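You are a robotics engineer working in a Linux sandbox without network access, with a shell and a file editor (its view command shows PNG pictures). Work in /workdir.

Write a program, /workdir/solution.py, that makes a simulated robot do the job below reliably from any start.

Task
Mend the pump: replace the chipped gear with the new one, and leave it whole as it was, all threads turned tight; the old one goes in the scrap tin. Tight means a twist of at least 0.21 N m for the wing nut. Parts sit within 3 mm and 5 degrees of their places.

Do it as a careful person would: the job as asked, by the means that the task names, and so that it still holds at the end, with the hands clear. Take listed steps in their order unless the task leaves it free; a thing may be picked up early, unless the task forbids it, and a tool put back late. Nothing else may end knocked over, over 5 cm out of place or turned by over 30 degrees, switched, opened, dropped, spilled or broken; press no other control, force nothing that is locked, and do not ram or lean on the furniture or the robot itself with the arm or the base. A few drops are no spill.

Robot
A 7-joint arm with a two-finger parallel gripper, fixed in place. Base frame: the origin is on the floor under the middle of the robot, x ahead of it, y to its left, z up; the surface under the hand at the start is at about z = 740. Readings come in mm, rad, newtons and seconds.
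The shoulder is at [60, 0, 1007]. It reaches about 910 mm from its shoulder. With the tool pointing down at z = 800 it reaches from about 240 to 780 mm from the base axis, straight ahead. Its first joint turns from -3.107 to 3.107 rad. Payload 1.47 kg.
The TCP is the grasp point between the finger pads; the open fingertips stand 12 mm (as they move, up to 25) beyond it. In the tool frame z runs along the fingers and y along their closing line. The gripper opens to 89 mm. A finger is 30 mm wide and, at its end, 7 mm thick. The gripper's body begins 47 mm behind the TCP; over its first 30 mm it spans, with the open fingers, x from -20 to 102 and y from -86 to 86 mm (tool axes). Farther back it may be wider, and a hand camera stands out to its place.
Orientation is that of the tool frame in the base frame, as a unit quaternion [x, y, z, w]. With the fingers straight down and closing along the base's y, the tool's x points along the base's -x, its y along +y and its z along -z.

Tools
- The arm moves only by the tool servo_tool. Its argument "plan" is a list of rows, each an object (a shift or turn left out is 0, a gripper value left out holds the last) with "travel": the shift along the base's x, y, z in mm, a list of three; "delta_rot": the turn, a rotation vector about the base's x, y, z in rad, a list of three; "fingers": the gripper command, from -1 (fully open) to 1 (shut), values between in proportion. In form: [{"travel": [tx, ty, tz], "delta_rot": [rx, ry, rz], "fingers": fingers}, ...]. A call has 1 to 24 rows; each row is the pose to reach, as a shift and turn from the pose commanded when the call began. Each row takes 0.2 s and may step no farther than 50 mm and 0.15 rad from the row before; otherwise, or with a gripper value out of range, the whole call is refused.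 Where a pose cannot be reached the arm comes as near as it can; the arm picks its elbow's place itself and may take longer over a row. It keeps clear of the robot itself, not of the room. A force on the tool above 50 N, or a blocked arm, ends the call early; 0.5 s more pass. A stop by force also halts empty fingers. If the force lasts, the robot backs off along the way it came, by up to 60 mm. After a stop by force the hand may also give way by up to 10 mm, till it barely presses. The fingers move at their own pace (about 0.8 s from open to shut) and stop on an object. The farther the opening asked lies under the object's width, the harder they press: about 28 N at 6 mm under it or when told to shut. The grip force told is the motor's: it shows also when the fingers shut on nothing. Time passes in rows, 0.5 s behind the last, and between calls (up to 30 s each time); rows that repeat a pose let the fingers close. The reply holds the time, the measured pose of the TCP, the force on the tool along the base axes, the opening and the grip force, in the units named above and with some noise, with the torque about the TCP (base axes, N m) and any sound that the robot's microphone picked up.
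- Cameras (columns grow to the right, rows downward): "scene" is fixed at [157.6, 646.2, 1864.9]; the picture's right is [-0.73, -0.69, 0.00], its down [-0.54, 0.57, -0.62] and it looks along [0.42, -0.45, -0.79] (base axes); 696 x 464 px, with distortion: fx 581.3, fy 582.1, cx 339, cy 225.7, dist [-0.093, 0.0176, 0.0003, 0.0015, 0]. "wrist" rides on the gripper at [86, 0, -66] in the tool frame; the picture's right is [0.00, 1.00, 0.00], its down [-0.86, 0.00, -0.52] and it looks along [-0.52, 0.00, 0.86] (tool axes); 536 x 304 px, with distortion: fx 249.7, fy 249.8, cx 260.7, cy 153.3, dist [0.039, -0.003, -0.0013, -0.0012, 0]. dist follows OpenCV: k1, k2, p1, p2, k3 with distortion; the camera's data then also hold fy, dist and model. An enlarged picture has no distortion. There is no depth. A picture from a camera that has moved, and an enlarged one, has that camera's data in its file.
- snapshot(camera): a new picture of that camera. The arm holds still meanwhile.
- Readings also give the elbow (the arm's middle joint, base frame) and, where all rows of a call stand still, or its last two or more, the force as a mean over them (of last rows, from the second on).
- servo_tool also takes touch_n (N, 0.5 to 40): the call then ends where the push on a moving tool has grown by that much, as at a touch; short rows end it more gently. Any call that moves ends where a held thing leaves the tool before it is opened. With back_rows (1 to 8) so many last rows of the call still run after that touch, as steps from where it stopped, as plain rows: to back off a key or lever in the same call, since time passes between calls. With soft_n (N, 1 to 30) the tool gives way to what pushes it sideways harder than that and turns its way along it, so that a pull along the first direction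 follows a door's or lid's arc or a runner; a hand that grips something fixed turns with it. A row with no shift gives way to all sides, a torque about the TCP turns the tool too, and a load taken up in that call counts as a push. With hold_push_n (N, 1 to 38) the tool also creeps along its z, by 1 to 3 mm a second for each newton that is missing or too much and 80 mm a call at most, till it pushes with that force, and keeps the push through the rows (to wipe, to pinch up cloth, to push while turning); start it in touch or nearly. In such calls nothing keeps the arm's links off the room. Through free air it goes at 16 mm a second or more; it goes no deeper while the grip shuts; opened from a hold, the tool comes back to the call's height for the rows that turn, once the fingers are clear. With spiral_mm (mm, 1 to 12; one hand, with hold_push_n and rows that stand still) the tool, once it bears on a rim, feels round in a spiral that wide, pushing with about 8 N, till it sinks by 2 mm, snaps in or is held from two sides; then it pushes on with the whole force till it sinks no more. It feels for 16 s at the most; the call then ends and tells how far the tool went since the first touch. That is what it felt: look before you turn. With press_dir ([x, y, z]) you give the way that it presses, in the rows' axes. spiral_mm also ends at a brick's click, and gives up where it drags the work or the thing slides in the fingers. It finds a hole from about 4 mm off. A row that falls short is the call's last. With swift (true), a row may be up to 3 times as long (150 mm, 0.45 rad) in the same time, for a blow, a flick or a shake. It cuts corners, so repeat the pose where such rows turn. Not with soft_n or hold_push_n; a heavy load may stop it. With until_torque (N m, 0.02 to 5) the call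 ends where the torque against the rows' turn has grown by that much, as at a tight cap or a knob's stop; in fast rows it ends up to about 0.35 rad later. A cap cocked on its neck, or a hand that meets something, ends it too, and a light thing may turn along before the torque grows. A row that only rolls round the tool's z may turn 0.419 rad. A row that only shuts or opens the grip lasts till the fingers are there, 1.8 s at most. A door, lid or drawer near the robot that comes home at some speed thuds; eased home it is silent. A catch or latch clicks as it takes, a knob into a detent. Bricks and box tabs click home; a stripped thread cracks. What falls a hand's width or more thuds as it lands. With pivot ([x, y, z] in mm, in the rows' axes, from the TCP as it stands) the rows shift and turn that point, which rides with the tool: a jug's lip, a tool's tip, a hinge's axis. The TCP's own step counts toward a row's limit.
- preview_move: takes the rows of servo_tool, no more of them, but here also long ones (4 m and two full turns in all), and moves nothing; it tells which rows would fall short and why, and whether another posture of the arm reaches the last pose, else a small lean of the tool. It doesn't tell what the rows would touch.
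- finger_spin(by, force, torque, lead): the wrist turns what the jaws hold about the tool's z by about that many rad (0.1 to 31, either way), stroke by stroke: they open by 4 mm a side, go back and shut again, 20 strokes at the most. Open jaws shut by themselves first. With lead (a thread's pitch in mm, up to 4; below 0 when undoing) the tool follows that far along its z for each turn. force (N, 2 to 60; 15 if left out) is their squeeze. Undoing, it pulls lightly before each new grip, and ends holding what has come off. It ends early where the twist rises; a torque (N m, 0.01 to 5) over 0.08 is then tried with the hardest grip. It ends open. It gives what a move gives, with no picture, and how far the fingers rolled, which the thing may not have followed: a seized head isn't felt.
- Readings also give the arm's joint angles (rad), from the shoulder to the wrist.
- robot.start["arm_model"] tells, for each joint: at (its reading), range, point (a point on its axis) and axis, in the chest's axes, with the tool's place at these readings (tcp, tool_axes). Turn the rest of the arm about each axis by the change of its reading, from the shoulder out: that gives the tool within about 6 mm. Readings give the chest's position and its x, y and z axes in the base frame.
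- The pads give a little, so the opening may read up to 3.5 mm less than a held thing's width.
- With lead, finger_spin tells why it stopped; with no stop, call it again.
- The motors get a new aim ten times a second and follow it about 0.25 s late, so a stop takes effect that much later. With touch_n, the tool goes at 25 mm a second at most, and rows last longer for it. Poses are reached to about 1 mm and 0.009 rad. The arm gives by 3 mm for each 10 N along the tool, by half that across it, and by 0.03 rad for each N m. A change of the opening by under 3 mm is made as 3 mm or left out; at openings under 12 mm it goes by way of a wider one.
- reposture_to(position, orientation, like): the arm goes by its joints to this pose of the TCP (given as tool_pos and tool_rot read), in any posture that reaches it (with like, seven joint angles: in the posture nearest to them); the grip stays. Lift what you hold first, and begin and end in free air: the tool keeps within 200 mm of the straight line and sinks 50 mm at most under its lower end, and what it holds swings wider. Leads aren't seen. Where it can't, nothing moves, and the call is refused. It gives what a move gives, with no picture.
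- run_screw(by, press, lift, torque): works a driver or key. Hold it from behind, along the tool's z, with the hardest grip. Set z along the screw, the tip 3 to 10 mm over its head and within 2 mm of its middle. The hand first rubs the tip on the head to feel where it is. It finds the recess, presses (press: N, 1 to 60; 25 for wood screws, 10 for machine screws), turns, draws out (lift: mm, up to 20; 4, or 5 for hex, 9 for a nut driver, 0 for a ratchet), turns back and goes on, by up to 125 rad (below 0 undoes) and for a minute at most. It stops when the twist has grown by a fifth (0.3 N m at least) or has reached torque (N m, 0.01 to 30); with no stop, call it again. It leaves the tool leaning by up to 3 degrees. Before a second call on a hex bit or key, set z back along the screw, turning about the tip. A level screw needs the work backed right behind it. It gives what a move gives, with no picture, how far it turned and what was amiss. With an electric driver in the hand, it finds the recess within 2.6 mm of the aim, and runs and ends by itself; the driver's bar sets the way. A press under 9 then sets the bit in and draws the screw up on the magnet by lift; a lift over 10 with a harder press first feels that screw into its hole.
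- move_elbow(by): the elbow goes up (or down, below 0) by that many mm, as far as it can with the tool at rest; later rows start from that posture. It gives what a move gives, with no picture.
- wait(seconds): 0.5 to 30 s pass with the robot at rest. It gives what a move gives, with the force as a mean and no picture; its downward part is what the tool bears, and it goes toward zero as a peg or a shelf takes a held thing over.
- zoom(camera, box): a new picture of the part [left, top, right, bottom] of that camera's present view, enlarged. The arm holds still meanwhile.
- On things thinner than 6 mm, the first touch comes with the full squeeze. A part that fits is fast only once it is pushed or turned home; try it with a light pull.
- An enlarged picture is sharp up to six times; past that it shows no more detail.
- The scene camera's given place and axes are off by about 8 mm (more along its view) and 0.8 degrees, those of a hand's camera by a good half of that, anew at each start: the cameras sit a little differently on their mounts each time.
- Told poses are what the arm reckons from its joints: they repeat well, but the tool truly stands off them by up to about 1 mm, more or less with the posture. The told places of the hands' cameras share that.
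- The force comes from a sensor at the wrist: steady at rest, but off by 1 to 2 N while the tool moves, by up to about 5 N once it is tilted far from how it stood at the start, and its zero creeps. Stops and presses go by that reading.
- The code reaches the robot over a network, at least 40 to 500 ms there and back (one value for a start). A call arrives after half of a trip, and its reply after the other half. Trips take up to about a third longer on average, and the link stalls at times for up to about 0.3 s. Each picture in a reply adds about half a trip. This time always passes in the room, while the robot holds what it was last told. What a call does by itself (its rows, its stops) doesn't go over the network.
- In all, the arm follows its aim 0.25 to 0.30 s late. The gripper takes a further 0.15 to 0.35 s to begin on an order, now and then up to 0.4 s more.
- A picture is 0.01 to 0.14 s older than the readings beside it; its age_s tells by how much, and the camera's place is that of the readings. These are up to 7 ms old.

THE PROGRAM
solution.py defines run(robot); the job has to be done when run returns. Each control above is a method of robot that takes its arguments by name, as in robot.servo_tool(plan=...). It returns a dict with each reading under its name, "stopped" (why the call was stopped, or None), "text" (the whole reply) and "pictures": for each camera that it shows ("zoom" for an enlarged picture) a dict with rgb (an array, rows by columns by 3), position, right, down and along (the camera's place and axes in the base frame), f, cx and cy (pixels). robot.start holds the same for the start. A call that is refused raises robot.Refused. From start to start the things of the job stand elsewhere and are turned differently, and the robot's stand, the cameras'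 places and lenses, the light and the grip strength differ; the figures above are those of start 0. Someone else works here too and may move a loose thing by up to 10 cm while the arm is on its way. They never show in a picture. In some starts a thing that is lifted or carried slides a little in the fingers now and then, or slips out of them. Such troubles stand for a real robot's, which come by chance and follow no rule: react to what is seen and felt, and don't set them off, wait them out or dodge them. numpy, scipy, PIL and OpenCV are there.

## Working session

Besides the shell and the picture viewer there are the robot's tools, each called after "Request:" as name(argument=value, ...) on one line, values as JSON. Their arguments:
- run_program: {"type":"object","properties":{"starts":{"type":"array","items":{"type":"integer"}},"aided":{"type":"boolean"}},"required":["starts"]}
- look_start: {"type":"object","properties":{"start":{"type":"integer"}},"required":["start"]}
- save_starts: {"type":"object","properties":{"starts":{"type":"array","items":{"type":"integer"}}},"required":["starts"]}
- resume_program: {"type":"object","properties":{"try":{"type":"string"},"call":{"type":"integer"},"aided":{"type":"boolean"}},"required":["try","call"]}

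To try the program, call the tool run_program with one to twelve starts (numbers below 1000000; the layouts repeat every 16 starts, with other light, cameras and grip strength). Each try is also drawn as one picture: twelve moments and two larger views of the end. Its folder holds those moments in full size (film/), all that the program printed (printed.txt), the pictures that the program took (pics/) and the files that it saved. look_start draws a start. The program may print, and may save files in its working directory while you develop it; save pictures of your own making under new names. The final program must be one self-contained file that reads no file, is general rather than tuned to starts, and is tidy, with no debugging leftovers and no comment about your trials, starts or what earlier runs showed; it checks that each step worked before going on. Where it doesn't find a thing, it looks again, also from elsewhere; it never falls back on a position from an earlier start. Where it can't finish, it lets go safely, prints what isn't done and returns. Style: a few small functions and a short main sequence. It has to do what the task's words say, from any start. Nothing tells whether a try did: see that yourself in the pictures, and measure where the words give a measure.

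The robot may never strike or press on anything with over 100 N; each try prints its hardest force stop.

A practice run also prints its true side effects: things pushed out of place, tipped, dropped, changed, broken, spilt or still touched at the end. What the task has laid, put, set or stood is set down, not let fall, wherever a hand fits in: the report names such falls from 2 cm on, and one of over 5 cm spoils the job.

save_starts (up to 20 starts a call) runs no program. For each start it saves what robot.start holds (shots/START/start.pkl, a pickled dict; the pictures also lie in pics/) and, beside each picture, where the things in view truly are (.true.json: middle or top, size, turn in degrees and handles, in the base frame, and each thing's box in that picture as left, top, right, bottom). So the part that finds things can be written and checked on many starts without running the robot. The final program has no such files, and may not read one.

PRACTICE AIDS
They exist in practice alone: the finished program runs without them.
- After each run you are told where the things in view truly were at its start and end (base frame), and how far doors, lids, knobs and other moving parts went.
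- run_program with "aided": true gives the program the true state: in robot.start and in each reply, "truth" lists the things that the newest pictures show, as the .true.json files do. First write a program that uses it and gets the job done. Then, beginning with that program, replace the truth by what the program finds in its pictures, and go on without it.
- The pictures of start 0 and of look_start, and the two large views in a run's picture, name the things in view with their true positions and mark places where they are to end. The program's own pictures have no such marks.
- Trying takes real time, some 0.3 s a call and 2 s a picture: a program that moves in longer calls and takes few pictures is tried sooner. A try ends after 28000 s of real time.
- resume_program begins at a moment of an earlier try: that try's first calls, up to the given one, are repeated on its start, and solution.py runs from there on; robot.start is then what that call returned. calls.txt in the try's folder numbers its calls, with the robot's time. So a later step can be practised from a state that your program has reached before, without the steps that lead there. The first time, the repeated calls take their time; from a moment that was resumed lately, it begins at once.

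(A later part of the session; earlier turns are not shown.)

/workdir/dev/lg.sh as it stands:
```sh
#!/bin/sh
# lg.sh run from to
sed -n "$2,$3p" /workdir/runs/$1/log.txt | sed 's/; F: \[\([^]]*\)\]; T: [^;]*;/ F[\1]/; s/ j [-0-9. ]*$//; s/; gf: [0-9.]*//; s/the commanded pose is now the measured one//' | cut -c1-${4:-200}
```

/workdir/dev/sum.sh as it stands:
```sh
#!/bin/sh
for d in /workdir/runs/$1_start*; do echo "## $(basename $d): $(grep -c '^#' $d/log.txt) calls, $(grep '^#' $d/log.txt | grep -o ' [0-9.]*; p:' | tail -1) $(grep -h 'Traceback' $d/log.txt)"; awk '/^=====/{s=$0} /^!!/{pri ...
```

```bash
cd /workdir; cat > dev/f.sh <<'E'
#!/bin/sh
/workdir/dev/lg.sh $1 $2 $3 ${4:-175} | grep -v '^#[0-9]*  *[0-9.]*; p' | grep -v 'RECOG 0.[01]' | awk '/zoom/{z=$3; next}{print z, $0; z=""}'; echo
E
chmod +x dev/f.sh; dev/sum.sh 019; dev/f.sh 019_start63 70 420 | head -120
```

```text
## 019_start63: 594 calls,  1113.8; p: 
117 again shaft cap !! Setback: the shaft cap has moved.
227 last shaft cap !! Setback: the shaft cap has moved.
240 last shaft cap !! Setback: the shaft cap has moved.
285 last shaft cap !! Setback: the hand can't get there with the shaft cap.
304 last shaft cap !! Setback: the shaft cap has moved.
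376 last shaft cap !! Setback: the hand can't get there with the shaft cap.
553 last shaft cap !! Setback: the shaft cap isn't to be seen.
578 last shaft cap !! Setback: the hand can't get there with the shaft cap.
636 last shaft cap !! Setback: the shaft cap has moved.
637 last shaft cap !! FAILED shaft cap
 [first shaft cap: pop ] [first shaft cap: thud ] [again shaft cap: thud, thud, thud ] [last shaft cap: thud ] [again pulley: thud ] [first new gear: thud ] [first wing nut: thud ] [again wing nut: thud ] [again wing nut: thud ]
## 019_start64: 453 calls,  823.4; p: 
 [first shaft cap: pop ] [first shaft cap: thud ] [again shaft cap: thud ] [first pulley: thud ] [again pulley: thud ] [first new gear: thud ] [again new gear: thud ] [first wing nut: thud ] [again wing nut: thud ]
## 019_start65: 1102 calls,  1630.2; p: 
495 last pulley !! Setback: the pulley has moved.
814 again wing nut !! Setback: something is in the way at the wing nut.
829 again wing nut !! Setback: something is in the way at the wing nut.
1052 again wing nut !! Setback: the wing nut isn't to be seen.
1250 again wing nut !! Setback: the wing nut isn't to be seen.
1443 again wing nut !! Setback: the wing nut isn't to be seen.
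1501 again wing nut !! Setback: the wing nut has moved.
1722 again wing nut !! Setback: the wing nut isn't to be seen.
1942 again wing nut !! Setback: the wing nut isn't to be seen.
1943 again wing nut !! FAILED wing nut
 [first shaft cap: pop ] [first shaft cap: thud ] [again shaft cap: thud ] [first pulley: thud ] [again pulley: thud ] [first new gear: thud ] [again new gear: thud ] [first wing nut: thud ]
## 019_start66: 433 calls,  840.1; p: 
 [first shaft cap: pop ] [first shaft cap: thud ] [again shaft cap: thud ] [first pulley: thud ] [again pulley: thud ] [first new gear: thud ] [again new gear: thud ] [first wing nut: thud ] [again wing nut: thud ] [again wing nut: thud ]
     SPOT [522. 440. 747.] 0.0s
 TOSS shaft cap -1.2 125.95390554598079
 ===== again shaft cap
d022     RECOG 0.62 shaft cap [485. 476. 747.] [(0.62, 92), (0.53, 91), (0.52, 92), (0.15, 4)] 0.3s shaft cap at [494.2 482.4 751.7] yaw 170.5 tilt 92.2 | err [  2.2   3.4 -11.3] y
d023     REFINE1 0.18 shaft cap at [492.8 482.6 755.1] yaw 175.1 tilt 92.7 | err [ 0.8  3.6 -7.9] yaw -10.0 tilt 90
     RECOG 0.66 shaft cap [494. 482. 741.] [(0.66, 89), (0.61, 95), (0.29, 13), (0.27, 177)] 0.4s shaft cap at [492.2 478.6 760.4] yaw 170.2 tilt 89.4 | err [ 0.2 -0.4 -2.6] ya
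     REFINE1 0.62 shaft cap at [492.  477.1 758.8] yaw 169.1 tilt 95.3 | err [ 0.  -1.9 -4.2] yaw -10.0 tilt 90
d024     REFINE2 0.58 shaft cap at [492.5 479.7 763.8] yaw 170.2 tilt 90.4 | err [0.5 0.7 0.8] yaw -10.0 tilt 90
     RECOG 0.76 shaft cap [492. 479. 749.] [(0.76, 91), (0.76, 91), (0.76, 91), (0.63, 94)] 0.5s shaft cap at [492.4 479.  763.2] yaw 170.8 tilt 91.1 | err [ 0.4 -0.   0.2] yaw
     REFINE1 0.62 shaft cap at [492.4 478.5 763.5] yaw 169.3 tilt 94.4 | err [ 0.4 -0.5  0.5] yaw -10.0 tilt 90
 #66  {'touch_n': 5} 131.2; p: [494.0, 489.4, 781.7] F[0.5, 0.4, 0.5] gap: 38.1 yaw -100 lean 14
 #68  {'touch_n': 30} 134.0; p: [493.6, 489.1, 789.7] F[0.4, 0.6, 0.0] gap: 21.9 yaw -100 lean 14
d025     INHAND [-14.1  -0.   23.4] pitch 77.2 shaft cap at [492.5 478.  795.6] yaw 170.7 tilt 91.5 | err [ 0.5 -1.  -0.4] yaw -10.0 tilt 90
     SPOT [522. 440. 747.] 0.0s
 #74  {'touch_n': 3} 146.8; p: [507.5, 447.7, 776.0] F[-0.2, 1.0, -0.3] gap: 21.9; stopped in row 7: touch; online yaw -210 lean 66
d026     REFINE1 0.86 shaft cap at [520.7 440.4 757.7] yaw 60.6 tilt 0.0 | err [-0.3 -0.6 -2.3] yaw -61.0 tilt 0
     RECOG 0.87 shaft cap [522. 439. 751.] [(0.87, 0), (0.63, 177), (0.33, 89), (0.29, 86)] 0.3s shaft cap at [520.7 440.4 757.7] yaw -1.8 tilt 0.0 | err [-0.3 -0.6 -2.3] yaw -
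     REFINE1 0.59 shaft cap at [520.6 439.2 753.4] yaw -66.0 tilt 171.4 | err [-0.4 -1.8 -6.6] yaw -61.0 tilt 0
d027     REFINE2 0.02 shaft cap at [520.5 440.2 757.7] yaw 63.3 tilt 0.0 | err [-36.5 -79.8  -2.3] yaw -64.0 tilt 0
     REFINE1 0.03 shaft cap at [520.9 440.1 758.8] yaw -122.6 tilt 179.2 | err [-36.1 -79.9  -1.2] yaw -64.0 tilt 0
 !! Setback: the shaft cap has moved.
d028     REFINE1 0.02 shaft cap at [519.4 440.8 757.9] yaw 61.0 tilt 0.0 | err [-37.6 -79.2  -2.1] yaw -64.0 tilt 0
     REFINE1 0.02 shaft cap at [519.  441.  757.5] yaw -96.6 tilt 179.4 | err [-38.  -79.   -2.5] yaw -64.0 tilt 0
d031     RECOG 0.59 shaft cap [554. 512. 747.] [(0.63, 176), (0.59, 0), (0.5, 98), (0.48, 98)] 0.3s shaft cap at [558.1 521.9 754.4] yaw -0.6 tilt 0.0 | err [ 1.1  1.9 -5.6] yaw -6
d032     REFINE1 0.45 shaft cap at [558.4 520.5 759.9] yaw -2.8 tilt 7.6 | err [ 1.4  0.5 -0.1] yaw -64.0 tilt 0
     RECOG 0.84 shaft cap [558. 522. 746.] [(0.84, 0), (0.49, 177), (0.23, 86), (0.16, 91)] 0.3s shaft cap at [557.2 519.4 757.6] yaw -0.9 tilt 0.0 | err [ 0.2 -0.6 -2.4] yaw -
     REFINE1 0.57 shaft cap at [556.3 518.8 752.9] yaw -106.7 tilt 171.5 | err [-0.7 -1.2 -7.1] yaw -64.0 tilt 0
d033     REFINE2 0.67 shaft cap at [556.9 519.3 758.2] yaw -4.7 tilt 0.0 | err [-0.1 -0.7 -1.8] yaw -64.0 tilt 0
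     RECOG 0.67 shaft cap [557. 519. 750.] [(0.7, 177), (0.67, 0), (0.33, 89), (0.22, 93)] 0.3s shaft cap at [557.1 519.4 758.7] yaw -4.2 tilt 0.0 | err [ 0.1 -0.6 -1.3] yaw -6
     REFINE1 0.70 shaft cap at [557.9 519.9 760.7] yaw -100.8 tilt 177.5 | err [ 0.9 -0.1  0.7] yaw -64.0 tilt 0
 #95  {'touch_n': 5} 194.9; p: [551.8, 515.9, 780.9] F[-0.2, -0.1, 0.1] gap: 37.5 yaw -149 lean 14
 #97  {'touch_n': 30} 197.6; p: [551.7, 516.4, 788.9] F[0.0, -0.1, -0.7] gap: 21.9 yaw -149 lean 14
d034     INHAND [-1.3 -0.1 30.9] pitch 12.4 shaft cap at [556.5 518.9 791.5] yaw -4.8 tilt 1.9 | err [-0.5 -0.1 -1.5] yaw -64.0 tilt 0
     SPOT [422. 280. 747.] 0.0s
 #102  {'touch_n': 3} 207.3; p: [418.4, 276.8, 769.6] F[0.1, -0.1, 0.6] gap: 21.9; stopped in row 11: touch; online yaw -150 lean 12
d035     REFINE1 0.85 shaft cap at [423.1 279.4 745.5] yaw -8.5 tilt 0.0 | err [-0.9 -0.6 -2.5] yaw -65.0 tilt 0
     RECOG 0.84 shaft cap [423. 280. 739.] [(0.84, 0), (0.65, 177), (0.34, 89), (0.26, 89)] 0.3s shaft cap at [423.1 279.4 745.6] yaw 1.9 tilt 0.0 | err [-0.9 -0.6 -2.4] yaw -6
     REFINE1 0.60 shaft cap at [422.2 278.7 741.3] yaw -98.9 tilt 171.4 | err [-1.8 -1.3 -6.7] yaw -65.0 tilt 0
d036     REFINE2 0.65 shaft cap at [423.4 279.6 747.7] yaw -8.3 tilt 0.0 | err [-0.6 -0.4 -0.3] yaw -65.0 tilt 0
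     RECOG 0.63 shaft cap [423. 279. 738.] [(0.71, 176), (0.63, 0), (0.41, 95), (0.38, 88)] 0.3s shaft cap at [423.  279.4 747. ] yaw 0.5 tilt 0.0 | err [-1.  -0.6 -1. ] yaw -6
     REFINE1 0.63 shaft cap at [423.1 279.4 746.1] yaw -113.8 tilt 171.3 | err [-0.9 -0.6 -1.9] yaw -65.0 tilt 0
 #110  {'touch_n': 5} 221.8; p: [424.2, 278.9, 767.2] F[0.0, 0.1, 0.4] gap: 36.7 yaw -152 lean 0
 #112  {'touch_n': 30} 224.6; p: [423.4, 280.0, 775.8] F[0.1, 0.0, 0.0] gap: 21.9 yaw -152 lean 0
d037     INHAND [-0.3 -0.3 27.7] pitch 0.0 shaft cap at [422.9 279.  780.7] yaw -7.9 tilt 0.2 | err [-0.1  0.  -1.3] yaw -66.0 tilt 0
     SPOT [422. 280. 747.] 0.0s
 TOSS shaft cap -1.2 129.89264820865924
 ===== last shaft cap
d042     RECOG 0.25 shaft cap [584. 298. 842.] [(0.25, 90), (0.22, 89), (0.21, 88), (0.2, 89)] 0.5s 
d043     RECOG 0.24 shaft cap [584. 298. 841.] [(0.24, 90), (0.21, 90), (0.2, 88), (0.19, 90)] 0.5s 
d044     RECOG 0.20 shaft cap [584. 310. 803.] [(0.23, 88), (0.2, 89), (0.19, 176), (0.19, 89)] 0.6s 
d045     RECOG 0.31 shaft cap [585. 250. 803.] [(0.31, 93), (0.24, 87), (0.21, 88), (0.19, 95)] 0.5s shaft cap at [557.1 214.2 814.7] yaw -178.5 tilt 93.8 | err [ 185.1 -910.8  806
d046     RECOG 0.29 shaft cap [584. 320. 761.] [(0.41, 87), (0.38, 88), (0.29, 90), (0.23, 88)] 0.5s shaft cap at [603.9 344.4 771.8] yaw -163.3 tilt 90.5 | err [ 231.9 -780.6  763
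d047     RECOG 0.37 shaft cap [585. 240. 761.] [(0.41, 94), (0.37, 94), (0.32, 95), (0.22, 97)] 0.4s shaft cap at [604.2 210.7 772.3] yaw -179.6 tilt 94.2 | err [ 232.2 -914.3  764
d049     RECOG 0.21 shaft cap [574. 107. 747.] [(0.21, 87), (0.19, 98), (0.17, 99), (0.16, 0)] 0.6s 
d051     RECOG 0.32 shaft cap [551.  80. 747.] [(0.32, 93), (0.29, 87), (0.25, 91), (0.23, 89)] 0.5s shaft cap at [566.4 103.6 760.7] yaw 175.4 tilt 93.9 | err [  194.4 -1021.4   7
d052     RECOG 0.31 shaft cap [577.  58. 747.] [(0.31, 93), (0.25, 89), (0.2, 89), (0.18, 91)] 0.5s shaft cap at [545.   43.1 757.7] yaw -54.9 tilt 93.1 | err [  173.  -1081.9   74
d053     RECOG 0.20 shaft cap [690.  56. 755.] [(0.2, 95), (0.17, 90), (0.16, 89), (0.15, 89)] 0.5s 
d054     RECOG 0.25 shaft cap [690.   6. 755.] [(0.25, 92), (0.16, 5), (0.13, 91), (0.12, 92)] 0.5s 
d055     REFINE1 0.08 shaft cap at [605.3 211.  772.7] yaw -180.0 tilt 94.1 | err [ 233.3 -914.   764.7] yaw -126.0 tilt 180
     RECOG 0.32 shaft cap [604. 211. 761.] [(0.32, 92), (0.18, 88), (0.11, 89), (0.04, 90)] 0.3s shaft cap at [588.9 204.  771.6] yaw 171.5 tilt 92.4 | err [ 216.9 -921.   763.
     REFINE1 0.11 shaft cap at [605.6 215.4 771. ] yaw -177.8 tilt 86.5 | err [ 233.6 -909.6  763. ] yaw -126.0 tilt 180
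d056     REFINE1 0.05 shaft cap at [568.3 102.5 761.7] yaw -179.8 tilt 98.1 | err [  196.3 -1022.5   753.7] yaw -126.0 tilt 180
     RECOG 0.33 shaft cap [566. 104. 749.] [(0.33, 93), (0.28, 97), (0.28, 97), (0.26, 80)] 0.5s shaft cap at [574.6  97.  760.4] yaw -89.7 tilt 93.8 | err [  202.6 -1028.    7
     REFINE1 0.21 shaft cap at [574.9  96.  757.5] yaw -99.1 tilt 90.0 | err [  202.9 -1029.    749.5] yaw -126.0 tilt 180
d057     REFINE2 0.13 shaft cap at [574.1  97.4 761.7] yaw -79.5 tilt 93.7 | err [  202.1 -1027.6   753.7] yaw -126.0 tilt 180
     RECOG 0.35 shaft cap [575.  97. 749.] [(0.35, 95), (0.28, 89), (0.22, 89), (0.18, 175)] 0.5s shaft cap at [564.8 100.2 760. ] yaw -0.6 tilt 95.7 | err [  192.8 -1024.8   7
     REFINE1 0.27 shaft cap at [563.5 100.7 758.8] yaw -17.7 tilt 89.0 | err [  191.5 -1024.3   750.8] yaw -126.0 tilt 180
 !! Setback: the shaft cap has moved.
 #145 reposture_to  276.4; p: [430.0, 129.6, 1049.5] F[0.3, 0.2, 0.2] gap: 54.0 yaw -180 lean 0
d058     REFINE1 0.12 shaft cap at [563.2 100.9 760.6] yaw -19.7 tilt 94.3 | err [  191.2 -1024.1   752.6] yaw -126.0 tilt 180
     RECOG 0.37 shaft cap [564. 101. 748.] [(0.37, 101), (0.35, 94), (0.32, 94), (0.28, 84)] 0.6s shaft cap at [573.6  96.1 756.6] yaw 90.1 tilt 101.9 | err [  201.6 -1028.9   
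d059     REFINE2 0.23 shaft cap at [575.   97.7 756.8] yaw -122.9 tilt 102.8 | err [  203.  -1027.3   748.8] yaw -126.0 tilt 180
     RECOG 0.26 shaft cap [574.  96. 745.] [(0.26, 97), (0.25, 91), (0.25, 89), (0.22, 101)] 0.6s shaft cap at [559.4 101.1 755.1] yaw 0.7 tilt 97.3 | err [  187.4 -1023.9   74
 !! Setback: the shaft cap has moved.
d060     REFINE1 0.14 shaft cap at [573.   96.7 755.6] yaw -120.5 tilt 101.6 | err [  201.  -1028.3   747.6] yaw -126.0 tilt 180
     RECOG 0.28 shaft cap [574.  96. 745.] [(0.28, 93), (0.26, 85), (0.16, 86), (0.16, 82)] 0.7s shaft cap at [573.2 100.7 755.6] yaw 179.9 tilt 93.8 | err [  201.2 -1024.3   7
d062     RECOG 0.40 shaft cap [575. 107. 747.] [(0.4, 88), (0.38, 89), (0.32, 92), (0.16, 87)] 0.6s shaft cap at [538.8 100.7 757.5] yaw 0.3 tilt 88.8 | err [  166.8 -1024.3   749.
d063     RECOG 0.40 shaft cap [554.  80. 747.] [(0.4, 88), (0.34, 91), (0.28, 88), (0.18, 92)] 0.5s shaft cap at [538.7 100.7 757.9] yaw 0.3 tilt 88.7 | err [  166.7 -1024.3   749.
d064     RECOG 0.40 shaft cap [527. 107. 747.] [(0.4, 88), (0.32, 92), (0.15, 87), (0.15, 81)] 0.6s shaft cap at [538.7 100.7 757.8] yaw 0.3 tilt 88.7 | err [  166.7 -1024.3   749.
d066     RECOG 0.30 shaft cap [585. 240. 761.] [(0.3, 101), (0.21, 79), (0.16, 94), (0.0, 180)] 0.3s shaft cap at [614.2 206.4 769.9] yaw 2.2 tilt 101.2 | err [ 242.2 -918.6  761.9
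d067     RECOG 0.21 shaft cap [690.   6. 755.] [(0.21, 92), (0.15, 92), (0.14, 91), (0.14, 88)] 0.5s 
d068     RECOG 0.31 shaft cap [585. 250. 803.] [(0.47, 0), (0.35, 178), (0.31, 87), (0.3, 91)] 0.6s shaft cap at [580.1 225.  822.8] yaw -43.4 tilt 87.9 | err [ 208.1 -900.   814.8
d072     RECOG 0.47 shaft cap [776.  75. 747.] [(0.47, 91), (0.43, 87), (0.39, 93), (0.33, 88)] 0.7s shaft cap at [813.4 102.9 759.1] yaw 178.0 tilt 91.3 | err [  441.4 -1022.1   7
d073     REFINE1 0.22 shaft cap at [815.2 100.1 756.6] yaw 167.9 tilt 96.6 | err [  443.2 -1024.9   748.6] yaw -126.0 tilt 180
     RECOG 0.45 shaft cap [813. 103. 748.] [(0.45, 99), (0.25, 5), (0.19, 91), (0.18, 85)] 0.6s shaft cap at [801.6  63.7 756.4] yaw 163.8 tilt 99.5 | err [  429.6 -1061.3   74
     REFINE1 0.37 shaft cap at [801.4  63.7 756.2] yaw 164.6 tilt 80.5 | err [  429.4 -1061.3   748.2] yaw -126.0 tilt 180
d074     REFINE1 0.22 shaft cap at [801.2  63.2 755.9] yaw 171.4 tilt 83.4 | err [  429.2 -1061.8   747.9] yaw -126.0 tilt 180
     RECOG 0.41 shaft cap [801.  64. 744.] [(0.41, 93), (0.4, 95), (0.39, 95), (0.35, 88)] 0.5s shaft cap at [814.   86.2 750.1] yaw 173.1 tilt 93.1 | err [  442.  -1038.8   74
     REFINE1 0.38 shaft cap at [818.3  84.4 740.7] yaw -72.8 tilt 88.6 | err [  446.3 -1040.6   732.7] yaw -126.0 tilt 180
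d075     REFINE1 0.32 shaft cap at [822.5  81.3 733.3] yaw -75.6 tilt 87.4 | err [  450.5 -1043.7   725.3] yaw -126.0 tilt 180
     RECOG 0.43 shaft cap [818.  84. 730.] [(0.43, 85), (0.42, 98), (0.38, 84), (0.35, 96)] 0.6s shaft cap at [819.4  81.9 739.3] yaw -8.8 tilt 85.2 | err [  447.4 -1043.1   73
     REFINE1 0.42 shaft cap at [819.4  82.7 739.7] yaw 54.0 tilt 97.2 | err [  447.4 -1042.3   731.7] yaw -126.0 tilt 180
 !! Setback: the hand can't get there with the shaft cap.
d076     REFINE1 0.05 shaft cap at [819.7  81.9 739.3] yaw 56.4 tilt 94.0 | err [  447.7 -1043.1   731.3] yaw -126.0 tilt 180
     RECOG 0.50 shaft cap [819.  83. 728.] [(0.5, 94), (0.42, 97), (0.37, 85), (0.29, 106)] 0.6s shaft cap at [806.2  59.5 738. ] yaw -90.3 tilt 94.0 | err [  434.2 -1065.5   7
     REFINE1 0.36 shaft cap at [806.2  59.6 737.6] yaw 10.8 tilt 85.5 | err [  434.2 -1065.4   729.6] yaw -126.0 tilt 180
d077     REFINE1 0.36 shaft cap at [806.1  60.  736.5] yaw 169.3 tilt 94.1 | err [  434.1 -1065.    728.5] yaw -126.0 tilt 180
     RECOG 0.35 shaft cap [806.  60. 727.] [(0.35, 95), (0.32, 99), (0.27, 86), (0.26, 92)] 0.5s shaft cap at [806.3  60.6 735.1] yaw -93.4 tilt 95.2 | err [  434.3 -1064.4   7
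     REFINE1 0.29 shaft cap at [806.1  59.9 736.5] yaw 10.3 tilt 86.0 | err [  434.1 -1065.1   728.5] yaw -126.0 tilt 180
d078     REFINE2 0.18 shaft cap at [806.7  59.3 734.6] yaw 168.1 tilt 94.6 | err [  434.7 -1065.7   726.6] yaw -126.0 tilt 180
     RECOG 0.39 shaft cap [806.  60. 725.] [(0.39, 85), (0.35, 95), (0.18, 88), (0.17, 176)] 0.7s shaft cap at [809.8  78.  736.7] yaw -179.5 tilt 85.0 | err [  437.8 -1047.   
     REFINE1 0.36 shaft cap at [809.6  78.3 736.3] yaw -82.7 tilt 96.5 | err [  437.6 -1046.7   728.3] yaw -126.0 tilt 180
 !! Setback: the shaft cap has moved.
d079     REFINE1 0.08 shaft cap at [808.6  77.3 737.4] yaw 83.0 tilt 87.1 | err [  436.6 -1047.7   729.4] yaw -126.0 tilt 180
     RECOG 0.31 shaft cap [810.  78. 725.] [(0.31, 97), (0.27, 104), (0.26, 96), (0.21, 87)] 0.6s shaft cap at [839.5 102.9 733.9] yaw -57.2 tilt 97.4 | err [  467.5 -1022.1   
     REFINE1 0.08 shaft cap at [808.5  77.  738.1] yaw -81.4 tilt 90.9 | err [  436.5 -1048.    730.1] yaw -126.0 tilt 180
d081     RECOG 0.44 shaft cap [838. 109. 747.] [(0.44, 91), (0.26, 92), (0.22, 6), (0.18, 89)] 0.6s shaft cap at [820.3 100.9 755.3] yaw 178.4 tilt 91.9 | err [  448.3 -1024.1   74
d082     RECOG 0.24 shaft cap [811. 144. 747.] [(0.24, 95), (0.19, 176), (0.18, 83), (0.17, 89)] 0.6s 
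d083     RECOG 0.29 shaft cap [840. 163. 747.] [(0.29, 97), (0.25, 168), (0.21, 10), (0.18, 97)] 0.6s shaft cap at [876.2 166.9 757.5] yaw 2.1 tilt 97.2 | err [ 504.2 -958.1  749.5
d084     RECOG 0.25 shaft cap [862. 154. 747.] [(0.25, 93), (0.24, 168), (0.22, 91), (0.21, 89)] 0.6s 
d085     RECOG 0.20 shaft cap [874. 157. 747.] [(0.24, 93), (0.24, 89), (0.24, 88), (0.23, 94)] 0.6s 
d086     RECOG 0.26 shaft cap [889. 160. 747.] [(0.31, 171), (0.26, 5), (0.25, 95), (0.25, 92)] 0.6s 
d087     RECOG 0.24 shaft cap [690.  56. 755.] [(0.24, 92), (0.16, 93), (0.15, 87), (0.14, 94)] 0.6s 
d088     RECOG 0.34 shaft cap [888. 184. 747.] [(0.34, 95), (0.3, 90), (0.29, 90), (0.24, 93)] 0.7s shaft cap at [918.8 199.4 758.2] yaw 6.0 tilt 95.0 | err [ 546.8 -925.6  750.2] 
d089     RECOG 0.22 shaft cap [690.   6. 755.] [(0.22, 91), (0.18, 93), (0.17, 92), (0.17, 88)] 0.6s 
d090     RECOG 0.43 shaft cap [894. 213. 747.] [(0.43, 95), (0.31, 92), (0.26, 92), (0.25, 93)] 0.8s shaft cap at [916.6 253.6 758.3] yaw 17.6 tilt 95.7 | err [ 544.6 -871.4  750.3
d097     REFINE1 0.07 shaft cap at [820.4 101.2 756. ] yaw 179.8 tilt 92.9 | err [  448.4 -1023.8   748. ] yaw -126.0 tilt 180
     RECOG 0.22 shaft cap [820. 101. 744.] [(0.26, 102), (0.22, 87), (0.22, 6), (0.17, 94)] 0.6s 
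     REFINE1 0.12 shaft cap at [820.1 101.  757.2] yaw 179.6 tilt 88.4 | err [  448.1 -1024.    749.2] yaw -126.0 tilt 180
d098     REFINE1 0.06 shaft cap at [913.9 254.2 760.7] yaw 7.2 tilt 98.3 | err [ 541.9 -870.8  752.7] yaw -126.0 tilt 180
```

```bash
cd /workdir; dev/f.sh 019_start65 775 900 | head -70; dev/f.sh 019_start65 455 520
```

```text
 #496  {'touch_n': 12} 899.5; p: [635.1, 282.7, 865.6] F[-0.5, 0.0, -0.8] gap: 3.0 yaw -54 lean 0
d205     INHAND [-0.1  0.1 36.6] pitch 0.0 wing nut at [635.7 282.5 863.3] yaw 126.5 tilt 0.3 | err [ 0.7 -0.5 -0.7] yaw -54.0 tilt 0
     SPOT [666.  75. 748.] 0.0s
 TOSS wing nut -1.2 133.2786094504503
 ===== again wing nut
d209     RECOG 0.57 wing nut [678. -11. 748.] [(0.57, 178), (0.57, 178), (0.57, 178), (0.3, 178)] 0.6s wing nut at [677.1  -7.  758.8] yaw -156.4 tilt 179.0 | err [ 1.1  0.  -2.2] 
d210     REFINE1 0.60 wing nut at [676.3  -6.5 761.8] yaw 3.9 tilt 178.4 | err [0.3 0.5 0.8] yaw 98.0 tilt 180
     RECOG 0.60 wing nut [677.  -7. 750.] [(0.6, 178), (0.6, 178), (0.42, 0), (0.38, 0)] 0.6s wing nut at [676.3  -6.5 761.7] yaw 2.8 tilt 178.4 | err [0.3 0.5 0.7] yaw 98.0 ti
     REFINE1 0.17 wing nut at [676.2  -7.7 749.8] yaw 97.8 tilt 0.0 | err [  0.2  -0.7 -11.2] yaw 98.0 tilt 180
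d211     REFINE2 0.57 wing nut at [676.3  -6.7 761.4] yaw -32.6 tilt 178.6 | err [0.3 0.3 0.4] yaw 98.0 tilt 180
     RECOG 0.70 wing nut [676.  -6. 753.] [(0.7, 177), (0.46, 177), (0.45, 178), (0.41, 178)] 0.9s wing nut at [676.7  -9.7 760.1] yaw -68.5 tilt 178.0 | err [ 0.7 -2.7 -0.9] y
     REFINE1 0.15 wing nut at [676.9 -11.3 754. ] yaw 97.8 tilt 0.0 | err [ 0.9 -4.3 -7. ] yaw 98.0 tilt 180
 #512  {'touch_n': 5} 927.2; p: [679.4, 18.8, 808.8] F[-1.8, -0.5, 1.6] gap: 29.6; stopped in row 3: touch; online yaw -82 lean 28
 !! Setback: something is in the way at the wing nut.
d212     REFINE1 0.65 wing nut at [676.1  -7.3 760.8] yaw -29.0 tilt 179.3 | err [ 0.1 -0.3 -0.2] yaw 98.0 tilt 180
     RECOG 0.66 wing nut [677. -10. 751.] [(0.66, 179), (0.65, 179), (0.46, 178), (0.38, 0)] 0.4s wing nut at [676.1  -7.3 760.8] yaw -25.8 tilt 179.4 | err [ 0.1 -0.3 -0.2] ya
     REFINE1 0.20 wing nut at [676.6  -6.5 755.7] yaw 94.0 tilt 0.0 | err [ 0.6  0.5 -5.3] yaw 98.0 tilt 180
d213     REFINE2 0.63 wing nut at [676.1  -7.2 761. ] yaw -59.9 tilt 179.3 | err [ 0.1 -0.2 -0. ] yaw 98.0 tilt 180
     RECOG 0.72 wing nut [676.  -7. 752.] [(0.72, 177), (0.49, 177), (0.48, 177), (0.45, 177)] 0.8s wing nut at [676.5 -10.  759.7] yaw -91.3 tilt 177.8 | err [ 0.5 -3.  -1.3] 
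     REFINE1 0.16 wing nut at [676.7 -12.6 751.9] yaw 97.4 tilt 0.0 | err [ 0.7 -5.6 -9.1] yaw 98.0 tilt 180
 #520  {'touch_n': 5} 945.5; p: [678.9, 14.0, 798.5] F[-0.1, -0.1, -0.1] gap: 29.3; stopped in row 4: touch; online yaw -81 lean 28
 !! Setback: something is in the way at the wing nut.
d214     REFINE1 0.58 wing nut at [675.9  -7.  761.6] yaw -159.0 tilt 179.3 | err [-0.1 -0.   0.6] yaw 98.0 tilt 180
     RECOG 0.58 wing nut [676. -10. 750.] [(0.58, 179), (0.58, 179), (0.33, 0), (0.3, 0)] 0.5s wing nut at [675.9  -7.  761.7] yaw -168.1 tilt 179.4 | err [-0.1  0.   0.7] yaw 
     REFINE1 0.20 wing nut at [675.2  -6.6 755.2] yaw 98.5 tilt 0.0 | err [-0.8  0.4 -5.8] yaw 98.0 tilt 180
d215     REFINE2 0.56 wing nut at [676.3  -7.4 760.9] yaw -124.0 tilt 178.8 | err [ 0.3 -0.4 -0.1] yaw 98.0 tilt 180
     RECOG 0.72 wing nut [676.  -7. 752.] [(0.72, 177), (0.49, 178), (0.48, 177), (0.46, 178)] 0.8s wing nut at [676.6  -9.9 759.9] yaw -90.6 tilt 177.8 | err [ 0.6 -2.9 -1.1] 
     REFINE1 0.15 wing nut at [676.5 -12.8 752.1] yaw 96.4 tilt 0.0 | err [ 0.5 -5.8 -8.9] yaw 98.0 tilt 180
 #528  {'touch_n': 5} 963.3; p: [681.0, 5.1, 781.9] F[0.1, 0.9, 0.9] gap: 28.9 yaw -82 lean 28
 #530  {'touch_n': 12} 965.6; p: [680.2, 4.7, 789.0] F[-0.5, 0.2, -0.8] gap: 15.6 yaw -82 lean 28
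d216     INHAND [-5.9  0.  17.8] pitch 154.0 wing nut at [682.8  -8.6 792.7] yaw -96.0 tilt 177.9 | err [ 2.8 -2.6 -0.3] yaw 98.0 tilt 159
     SPOT [446. 375. 748.] 0.0s
 #536  {'touch_n': 3} 979.6; p: [432.3, 386.8, 763.7] F[-0.6, 0.3, 0.4] gap: 15.6; stopped in row 12: touch; online yaw -213 lean 68
d217     REFINE1 0.03 wing nut at [451.8 372.7 752.1] yaw 153.1 tilt 87.0 | err [24.8 -7.3  1.1] yaw 151.0 tilt 46
     RECOG 0.20 wing nut [452. 374. 738.] [(0.26, 177), (0.2, 5), (0.13, 89), (0.12, 174)] 0.6s 
     REFINE1 0.02 wing nut at [458.3 369.6 752.6] yaw -21.2 tilt 92.3 | err [ 31.3 -10.4   1.6] yaw 151.0 tilt 46
d219     RECOG 0.34 wing nut [425. 374. 748.] [(0.34, 163), (0.25, 174), (0.25, 174), (0.19, 0)] 0.5s wing nut at [424.4 378.6 756.9] yaw 172.2 tilt 163.2 | err [-2.6 -1.4  5.9] ya
d222     RECOG 0.23 wing nut [491. 235. 748.] [(0.27, 87), (0.23, 173), (0.2, 172), (0.16, 173)] 0.6s 
d225     RECOG 0.20 wing nut [635. 270. 762.] [(0.2, 91), (0.18, 89), (0.17, 179), (0.1, 89)] 0.5s 
d233     RECOG 0.24 wing nut [891. 160. 759.] [(0.24, 4), (0.22, 173), (0.22, 80), (0.2, 0)] 0.8s 
d234     RECOG 0.22 wing nut [891. 110. 759.] [(0.22, 173), (0.22, 7), (0.21, 87), (0.2, 0)] 0.8s 
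d235     REFINE1 0.20 wing nut at [422.8 379.6 762.3] yaw -171.8 tilt 166.4 | err [-4.2 -0.4 11.3] yaw 151.0 tilt 46
     RECOG 0.27 wing nut [424. 379. 748.] [(0.27, 0), (0.18, 0), (0.17, 91), (0.15, 176)] 0.7s wing nut at [425.  383.1 760.3] yaw 154.2 tilt 0.0 | err [-2.   3.1  9.3] yaw 151

     RECOG 0.41 pulley [516. 271. 748.] [(0.41, 90), (0.31, 89), (0.18, 40), (0.13, 37)] 0.3s pulley at [500.  246.1 767.8] yaw -148.1 tilt 90.3 | err [ 0.  -0.9 -0.2] yaw -148
d137     RECOG 0.20 pulley [635. 200. 804.] [(0.2, 0), (0.19, 31), (0.15, 37), (0.14, 27)] 0.7s 
d145     REFINE1 0.37 pulley at [500.1 247.3 768. ] yaw -147.7 tilt 89.7 | err [0.1 0.3 0. ] yaw -148.0 tilt 90
     RECOG 0.37 pulley [500. 246. 740.] [(0.37, 89), (0.34, 89), (0.21, 29), (0.14, 86)] 0.8s pulley at [500.1 247.3 768.1] yaw -147.7 tilt 89.7 | err [0.1 0.3 0.1] yaw -148.0 
     REFINE1 0.34 pulley at [493.  258.2 766.6] yaw -147.9 tilt 89.1 | err [-7.  11.2 -1.4] yaw -148.0 tilt 90
d146     REFINE2 0.34 pulley at [492.6 258.5 767.6] yaw -148.6 tilt 89.2 | err [-7.4 11.5 -0.4] yaw -148.0 tilt 90
     RECOG 0.48 pulley [493. 258. 739.] [(0.48, 90), (0.4, 88), (0.14, 0), (0.12, 92)] 0.6s pulley at [499.6 247.3 767.9] yaw -147.3 tilt 90.2 | err [-0.4  0.3 -0.1] yaw -148.0
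     REFINE1 0.41 pulley at [492.6 258.5 768. ] yaw 169.9 tilt 88.2 | err [-7.4 11.5 -0. ] yaw -148.0 tilt 90
 !! Setback: the pulley has moved.
 #302 reposture_to  504.4; p: [429.7, 129.8, 1050.4] F[-0.3, -0.3, -0.2] gap: 88.2 yaw -238 lean 0
d147     REFINE1 0.31 pulley at [500.4 246.8 768.3] yaw -107.2 tilt 88.5 | err [ 0.4 -0.2  0.3] yaw -148.0 tilt 90
     RECOG 0.33 pulley [500. 247. 740.] [(0.33, 88), (0.15, 31), (0.14, 32), (0.12, 32)] 0.8s pulley at [500.2 246.6 767.6] yaw -148.4 tilt 88.4 | err [ 0.2 -0.4 -0.4] yaw -148
     REFINE1 0.14 pulley at [492.5 255.  767. ] yaw 170.5 tilt 89.6 | err [-7.5  8.  -1. ] yaw -148.0 tilt 90
d148     REFINE2 0.33 pulley at [500.3 246.6 767.5] yaw -107.8 tilt 88.5 | err [ 0.3 -0.4 -0.5] yaw -148.0 tilt 90
     RECOG 0.59 pulley [500. 247. 740.] [(0.59, 89), (0.38, 34), (0.38, 34), (0.35, 37)] 0.8s pulley at [500.3 246.9 767.8] yaw -148.0 tilt 89.2 | err [ 0.3 -0.1 -0.2] yaw -148
     REFINE1 0.57 pulley at [493.3 258.1 768. ] yaw 170.1 tilt 90.2 | err [-6.7 11.1  0. ] yaw -148.0 tilt 90
 #309  {'touch_n': 5} 519.8; p: [490.4, 262.1, 777.5] F[-0.4, -0.2, -0.4] gap: 71.8 yaw -59 lean 29
 #311  {'touch_n': 12} 522.9; p: [490.0, 262.8, 784.8] F[-0.1, -0.5, -2.6] gap: 55.5 yaw -59 lean 29
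d149     INHAND [-23.9   0.3  23.7] pitch 60.8 pulley at [500.  247.3 800.8] yaw -108.3 tilt 89.3 | err [-0.  -0.7 -0.2] yaw -148.0 tilt 90
     SPOT [446. 235. 748.] 0.0s
 #316  {'touch_n': 3} 532.4; p: [450.6, 226.6, 772.7] F[-0.7, -0.5, -0.5] gap: 55.5; stopped in row 11: touch; online yaw -59 lean 61
```

```bash
cd /workdir; for s in 63 64 65 66; do echo "# $s"; grep -h 'INHAND\|TOSS' runs/019_start$s/log.txt | sed 's/at \[[^]]*\]//' | cut -c1-150; done
```

```text
# 63
    INHAND [ 0.2  0.2 27.1] pitch 0.0 shaft cap  yaw 90.6 tilt 0.1 | err [-0.6 -0.2 -0.6] yaw -90.0 tilt 0
TOSS shaft cap -1.2 125.95390554598079
    INHAND [-14.1  -0.   23.4] pitch 77.2 shaft cap  yaw 170.7 tilt 91.5 | err [ 0.5 -1.  -0.4] yaw -10.0 tilt 90
    INHAND [-1.3 -0.1 30.9] pitch 12.4 shaft cap  yaw -4.8 tilt 1.9 | err [-0.5 -0.1 -1.5] yaw -64.0 tilt 0
    INHAND [-0.3 -0.3 27.7] pitch 0.0 shaft cap  yaw -7.9 tilt 0.2 | err [-0.1  0.  -1.3] yaw -66.0 tilt 0
TOSS shaft cap -1.2 129.89264820865924
    INHAND [-0.5  0.1 34.4] pitch 0.0 pulley  yaw 90.5 tilt 0.3 | err [ 0.2  0.4 -0.4] yaw -90.0 tilt 0
TOSS pulley 1.2 115.14320874231645
    INHAND [-1.   0.2 33.9] pitch 0.0 pulley  yaw -133.6 tilt 35.6 | err [-0.2  0.3  0.1] yaw 79.0 tilt 36
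TOSS pulley 1.2 144.24537120995555
    INHAND [-26.2  -0.4  19. ] pitch 75.5 pulley  yaw 43.1 tilt 89.7 | err [ 0.   0.4 -0.2] yaw 44.0 tilt 90
    INHAND [ 0.2  0.3 33.3] pitch 0.0 pulley  yaw 60.6 tilt 0.1 | err [-0.5  0.1 -0.2] yaw 135.0 tilt 0
    INHAND [-0.1 -0.4 55.2] pitch 0.0 new gear  yaw -3.4 tilt 26.2 | err [ 0.2  1.1 -0.1] yaw -4.0 tilt 27
TOSS new gear 1.2 121.69459817632284
    INHAND [-0.1 -0.3 54.9] pitch 0.0 new gear  yaw 8.5 tilt 0.2 | err [-0.2  0.1 -0.8] yaw -136.0 tilt 0
TOSS new gear -1.2 125.65898728130405
    INHAND [-0.6 -0.9 54.6] pitch 0.0 new gear  yaw 7.2 tilt 0.3 | err [ 0.  -0.3 -0.7] yaw -101.0 tilt 0
    INHAND [-0.   0.5 36.4] pitch 0.0 wing nut  yaw 129.7 tilt 0.3 | err [ 0.3 -0.3 -1.2] yaw -48.0 tilt 0
TOSS wing nut 1.2 133.58522796927176
    INHAND [-0.4  0.4 37.4] pitch 0.0 wing nut  yaw 108.0 tilt 0.2 | err [-0.2  0.7 -0.6] yaw 109.0 tilt 0
TOSS wing nut 1.2 141.49809398866972
    INHAND [-0.4  0.3 36.5] pitch 0.0 wing nut  yaw 102.0 tilt 0.0 | err [ 0.1  0.6 -0.5] yaw -77.0 tilt 1
TOSS wing nut 1.2 146.27172480230425
    INHAND [ 0.2 -0.4 36.4] pitch 0.0 wing nut  yaw 105.3 tilt 0.0 | err [-0.4  0.8  0.5] yaw -74.0 tilt 0
# 64
    INHAND [-0.9  0.3 28. ] pitch 0.0 shaft cap  yaw 89.7 tilt 0.2 | err [-0.3 -1.1  0.1] yaw -90.0 tilt 0
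TOSS shaft cap -1.2 146.1980079566595
    INHAND [-0.3  0.2 28.1] pitch 0.0 shaft cap  yaw -111.2 tilt 0.1 | err [ 0.2 -1.8 -0.3] yaw 114.0 tilt 0
TOSS shaft cap -1.2 124.33656454602735
    INHAND [-8.  -0.3 20.3] pitch 151.8 shaft cap  yaw 70.0 tilt 179.7 | err [-0.1 -2.2  0.1] yaw -92.0 tilt 180
    INHAND [-14.   -0.5  16.5] pitch 91.4 shaft cap  yaw -150.4 tilt 91.5 | err [-0.1  0.9 -0.3] yaw 30.0 tilt 90
    INHAND [-0.6 -0.1 28.5] pitch 0.0 shaft cap  yaw -149.6 tilt 0.2 | err [-0.3 -1.5 -0.3] yaw -46.0 tilt 0
    INHAND [ 0.8 -0.5 34.1] pitch 0.0 pulley  yaw 90.5 tilt 0.2 | err [ 0.2 -1.1  0.2] yaw -90.0 tilt 0
TOSS pulley -1.2 138.39467756282698
    INHAND [-13.1   0.1   4.9] pitch 150.0 pulley  yaw -13.0 tilt 178.4 | err [ 0.4 -1.4  0.3] yaw 149.0 tilt 180
    INHAND [-25.   -0.   24.4] pitch 61.1 pulley  yaw 36.7 tilt 89.8 | err [ 0.4 -0.6  0.4] yaw -149.0 tilt 90
    INHAND [-0.1 -0.1 33.7] pitch 0.0 pulley  yaw 37.6 tilt 0.2 | err [ 0.2 -1.4 -0.5] yaw -104.0 tilt 0
TOSS pulley -1.2 127.24574346984663
    INHAND [ 0.4 -0.1 34.2] pitch 0.0 pulley  yaw -116.5 tilt 35.5 | err [ 0.  -0.6 -0.2] yaw 85.0 tilt 36
    INHAND [ 0.2  0.  55.6] pitch 0.0 new gear  yaw 14.7 tilt 0.2 | err [-0.3 -0.8  0.6] yaw -129.0 tilt 0
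TOSS new gear 1.2 133.76735563370855
    INHAND [-0.6 -0.2 55. ] pitch 0.0 new gear  yaw 55.2 tilt 26.7 | err [ 0.4 -0.3 -0.1] yaw 88.0 tilt 26
TOSS new gear -1.2 121.26176686276037
    INHAND [-0.4  0.  55.3] pitch 0.0 new gear  yaw 42.8 tilt 26.8 | err [-0.4 -0.8  0.2] yaw -68.0 tilt 26
    INHAND [-1.1 -0.7 36.2] pitch 0.0 wing nut  yaw 122.7 tilt 0.3 | err [-0.2 -0.9  0. ] yaw -56.0 tilt 0
TOSS wing nut 1.2 122.31752447257536
    INHAND [-8.2 -0.3 17.9] pitch 150.6 wing nut  yaw 13.7 tilt 178.9 | err [-0.5 -2.  -0.2] yaw -86.0 tilt 180
    INHAND [-0.9 -0.5 36.7] pitch 0.0 wing nut  yaw -91.8 tilt 0.2 | err [-0.6 -1.6 -0.2] yaw 90.0 tilt 1
TOSS wing nut -1.2 129.47319736872174
    INHAND [-0.1 -0.3 35.4] pitch 0.0 wing nut  yaw 92.0 tilt 0.2 | err [-0.  -1.2 -0.4] yaw 94.0 tilt 0
TOSS wing nut -1.2 140.71860190152833
    INHAND [-7.1 -0.3 17.2] pitch 151.2 wing nut  yaw 9.8 tilt 179.8 | err [-0.1 -2.9  0.2] yaw -88.0 tilt 180
    INHAND [-0.6 -0.7 37.2] pitch 0.0 wing nut  yaw -90.5 tilt 0.3 | err [-0.7 -1.2 -0.2] yaw 91.0 tilt 1
# 65
    INHAND [-0.3  0.2 27.4] pitch 0.0 shaft cap  yaw 90.0 tilt 0.2 | err [-0.  -1.  -0.7] yaw -90.0 tilt 0
TOSS shaft cap 1.2 147.60273706336295
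    INHAND [-9.2 -0.2 21.4] pitch 151.4 shaft cap  yaw -168.4 tilt 179.8 | err [-0.3 -0.   0.2] yaw -64.0 tilt 180
    INHAND [-15.1   0.5  17.2] pitch 91.0 shaft cap  yaw -120.8 tilt 91.3 | err [-1.2  0.9  0. ] yaw -120.0 tilt 90
    INHAND [-1.3 -0.5 29. ] pitch 0.0 shaft cap  yaw -150.7 tilt 0.0 | err [0.3 0.4 0. ] yaw -76.0 tilt 0
TOSS shaft cap 1.2 145.02219285132838
    INHAND [-10.1   0.2  26.5] pitch 63.0 shaft cap  yaw -12.7 tilt 91.6 | err [ 1.1 -0.4  0.3] yaw 37.0 tilt 90
    INHAND [-0.6 -0.  29.5] pitch 0.0 shaft cap  yaw -21.4 tilt 0.2 | err [-0.3 -0.7  0.1] yaw 108.0 tilt 0
    INHAND [ 0.7  0.  33.5] pitch 0.0 pulley  yaw 90.4 tilt 0.2 | err [-0.2 -0.   0.7] yaw -90.0 tilt 0
TOSS pulley -1.2 127.30080406686993
    INHAND [-25.    0.1  23.9] pitch 60.8 pulley  yaw 21.2 tilt 89.3 | err [ 0.5  0.9 -0. ] yaw -158.0 tilt 90
    INHAND [ 0.   0.  33.4] pitch 0.0 pulley  yaw -150.4 tilt 0.1 | err [0.1 0.  0.7] yaw -44.0 tilt 0
TOSS pulley 1.2 131.58492493517795
    INHAND [-23.9   0.3  23.7] pitch 60.8 pulley  yaw -108.3 tilt 89.3 | err [-0.  -0.7 -0.2] yaw -148.0 tilt 90
    INHAND [ 0.7 -0.3 33.1] pitch 0.0 pulley  yaw -108.5 tilt 0.2 | err [-0.3  0.1  0.7] yaw -115.0 tilt 0
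    INHAND [ 0.3  0.1 53. ] pitch 0.0 new gear  yaw -92.4 tilt 27.3 | err [-0.8  0.6  0.8] yaw 121.0 tilt 27
TOSS new gear -1.2 129.93784670473164
    INHAND [-23.5   0.9  16.3] pitch 89.9 new gear  yaw -120.1 tilt 89.8 | err [ 0.9 -0.7 -0.1] yaw 59.0 tilt 90
    INHAND [-0.  -0.3 55.1] pitch 0.0 new gear  yaw 31.3 tilt 26.7 | err [-0.  -0.4 -0. ] yaw -149.0 tilt 26
TOSS new gear 1.2 145.31312621309746
    INHAND [-24.1  -0.   15.8] pitch 89.9 new gear  yaw -93.6 tilt 89.9 | err [ 1.   0.6 -0.5] yaw 86.0 tilt 90
    INHAND [-0.1 -0.3 55.7] pitch 0.0 new gear  yaw 29.8 tilt 26.6 | err [ 0.7 -0.4  0.3] yaw 140.0 tilt 27
    INHAND [-0.1  0.1 36.6] pitch 0.0 wing nut  yaw 126.5 tilt 0.3 | err [ 0.7 -0.5 -0.7] yaw -54.0 tilt 0
TOSS wing nut -1.2 133.2786094504503
    INHAND [-5.9  0.  17.8] pitch 154.0 wing nut  yaw -96.0 tilt 177.9 | err [ 2.8 -2.6 -0.3] yaw 98.0 tilt 159
# 66
    INHAND [ 0.   1.2 27.4] pitch 0.0 shaft cap  yaw 89.5 tilt 0.2 | err [-0.1 -1.1 -0.8] yaw -90.0 tilt 0
TOSS shaft cap -1.2 117.66991686850831
    INHAND [-10.3   0.3  20.5] pitch 105.2 shaft cap  yaw 104.7 tilt 91.0 | err [-1.1 -0.9 -1.4] yaw 103.0 tilt 90
    INHAND [-1.2  0.  30.2] pitch 0.0 shaft cap  yaw 66.7 tilt 0.2 | err [ 0.  -0.8 -0.9] yaw 71.0 tilt 0
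TOSS shaft cap 1.2 137.49278362271295
    INHAND [-1.   0.1 31. ] pitch 0.0 shaft cap  yaw -147.4 tilt 0.3 | err [ 0.1 -0.3 -0.9] yaw -91.0 tilt 0
    INHAND [-0.3  0.2 34.3] pitch 0.0 pulley  yaw 89.8 tilt 0.1 | err [ 0.3 -0.9 -0.6] yaw -90.0 tilt 0
TOSS pulley -1.2 120.29460000222508
    INHAND [-25.5   0.1  19. ] pitch 74.9 pulley  yaw 38.6 tilt 89.1 | err [-1.4  0.5 -1. ] yaw 39.0 tilt 90
    INHAND [ 0.7  0.3 33.6] pitch 0.0 pulley  yaw -150.5 tilt 0.1 | err [-0.3 -0.5 -0.9] yaw -105.0 tilt 0
TOSS pulley 1.2 146.4611211829991
    INHAND [-24.    0.   22.7] pitch 61.5 pulley  yaw 39.5 tilt 90.0 | err [-1.  -0.1  0.3] yaw -141.0 tilt 90
    INHAND [ 0.5  0.6 33.3] pitch 0.0 pulley  yaw -149.9 tilt 0.2 | err [-0.6 -1.4 -0.3] yaw 105.0 tilt 0
    INHAND [-0.6  0.4 56.2] pitch 0.0 new gear  yaw 44.4 tilt 0.2 | err [-0.2  1.2 -1.6] yaw 44.0 tilt 1
TOSS new gear -1.2 142.8400283650121
    INHAND [ 0.9  0.6 55.1] pitch 0.0 new gear  yaw -66.9 tilt 27.2 | err [-0.7 -0.1  0.3] yaw 80.0 tilt 26
TOSS new gear -1.2 137.07059204432477
    INHAND [-23.8   0.2  11.2] pitch 106.1 new gear  yaw 54.9 tilt 134.9 | err [-1.4  0.4  0.1] yaw -10.0 tilt 135
    INHAND [-1.6 -0.1 54.5] pitch 0.0 new gear  yaw 28.8 tilt 26.7 | err [-1.2 -2.2  1.8] yaw 100.0 tilt 26
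    INHAND [ 0.1 -0.2 36.5] pitch 0.0 wing nut  yaw 131.7 tilt 0.1 | err [-0.7 -0.4 -0.3] yaw -48.0 tilt 0
TOSS wing nut 1.2 146.7162636902933
    INHAND [ 0.4  0.  35.2] pitch 0.0 wing nut  yaw 107.5 tilt 0.0 | err [-0.8  0.1 -0.5] yaw -73.0 tilt 0
TOSS wing nut -1.2 116.80984064514294
    INHAND [ 0.6  0.1 35. ] pitch 0.0 wing nut  yaw 107.1 tilt 0.2 | err [-0.7 -0.6 -0.7] yaw -73.0 tilt 0
TOSS wing nut -1.2 132.27989222661958
    INHAND [-0.4  0.2 36.4] pitch 0.0 wing nut  yaw 107.0 tilt 0.3 | err [-0.3 -0.1 -0.6] yaw -73.0 tilt 0
```

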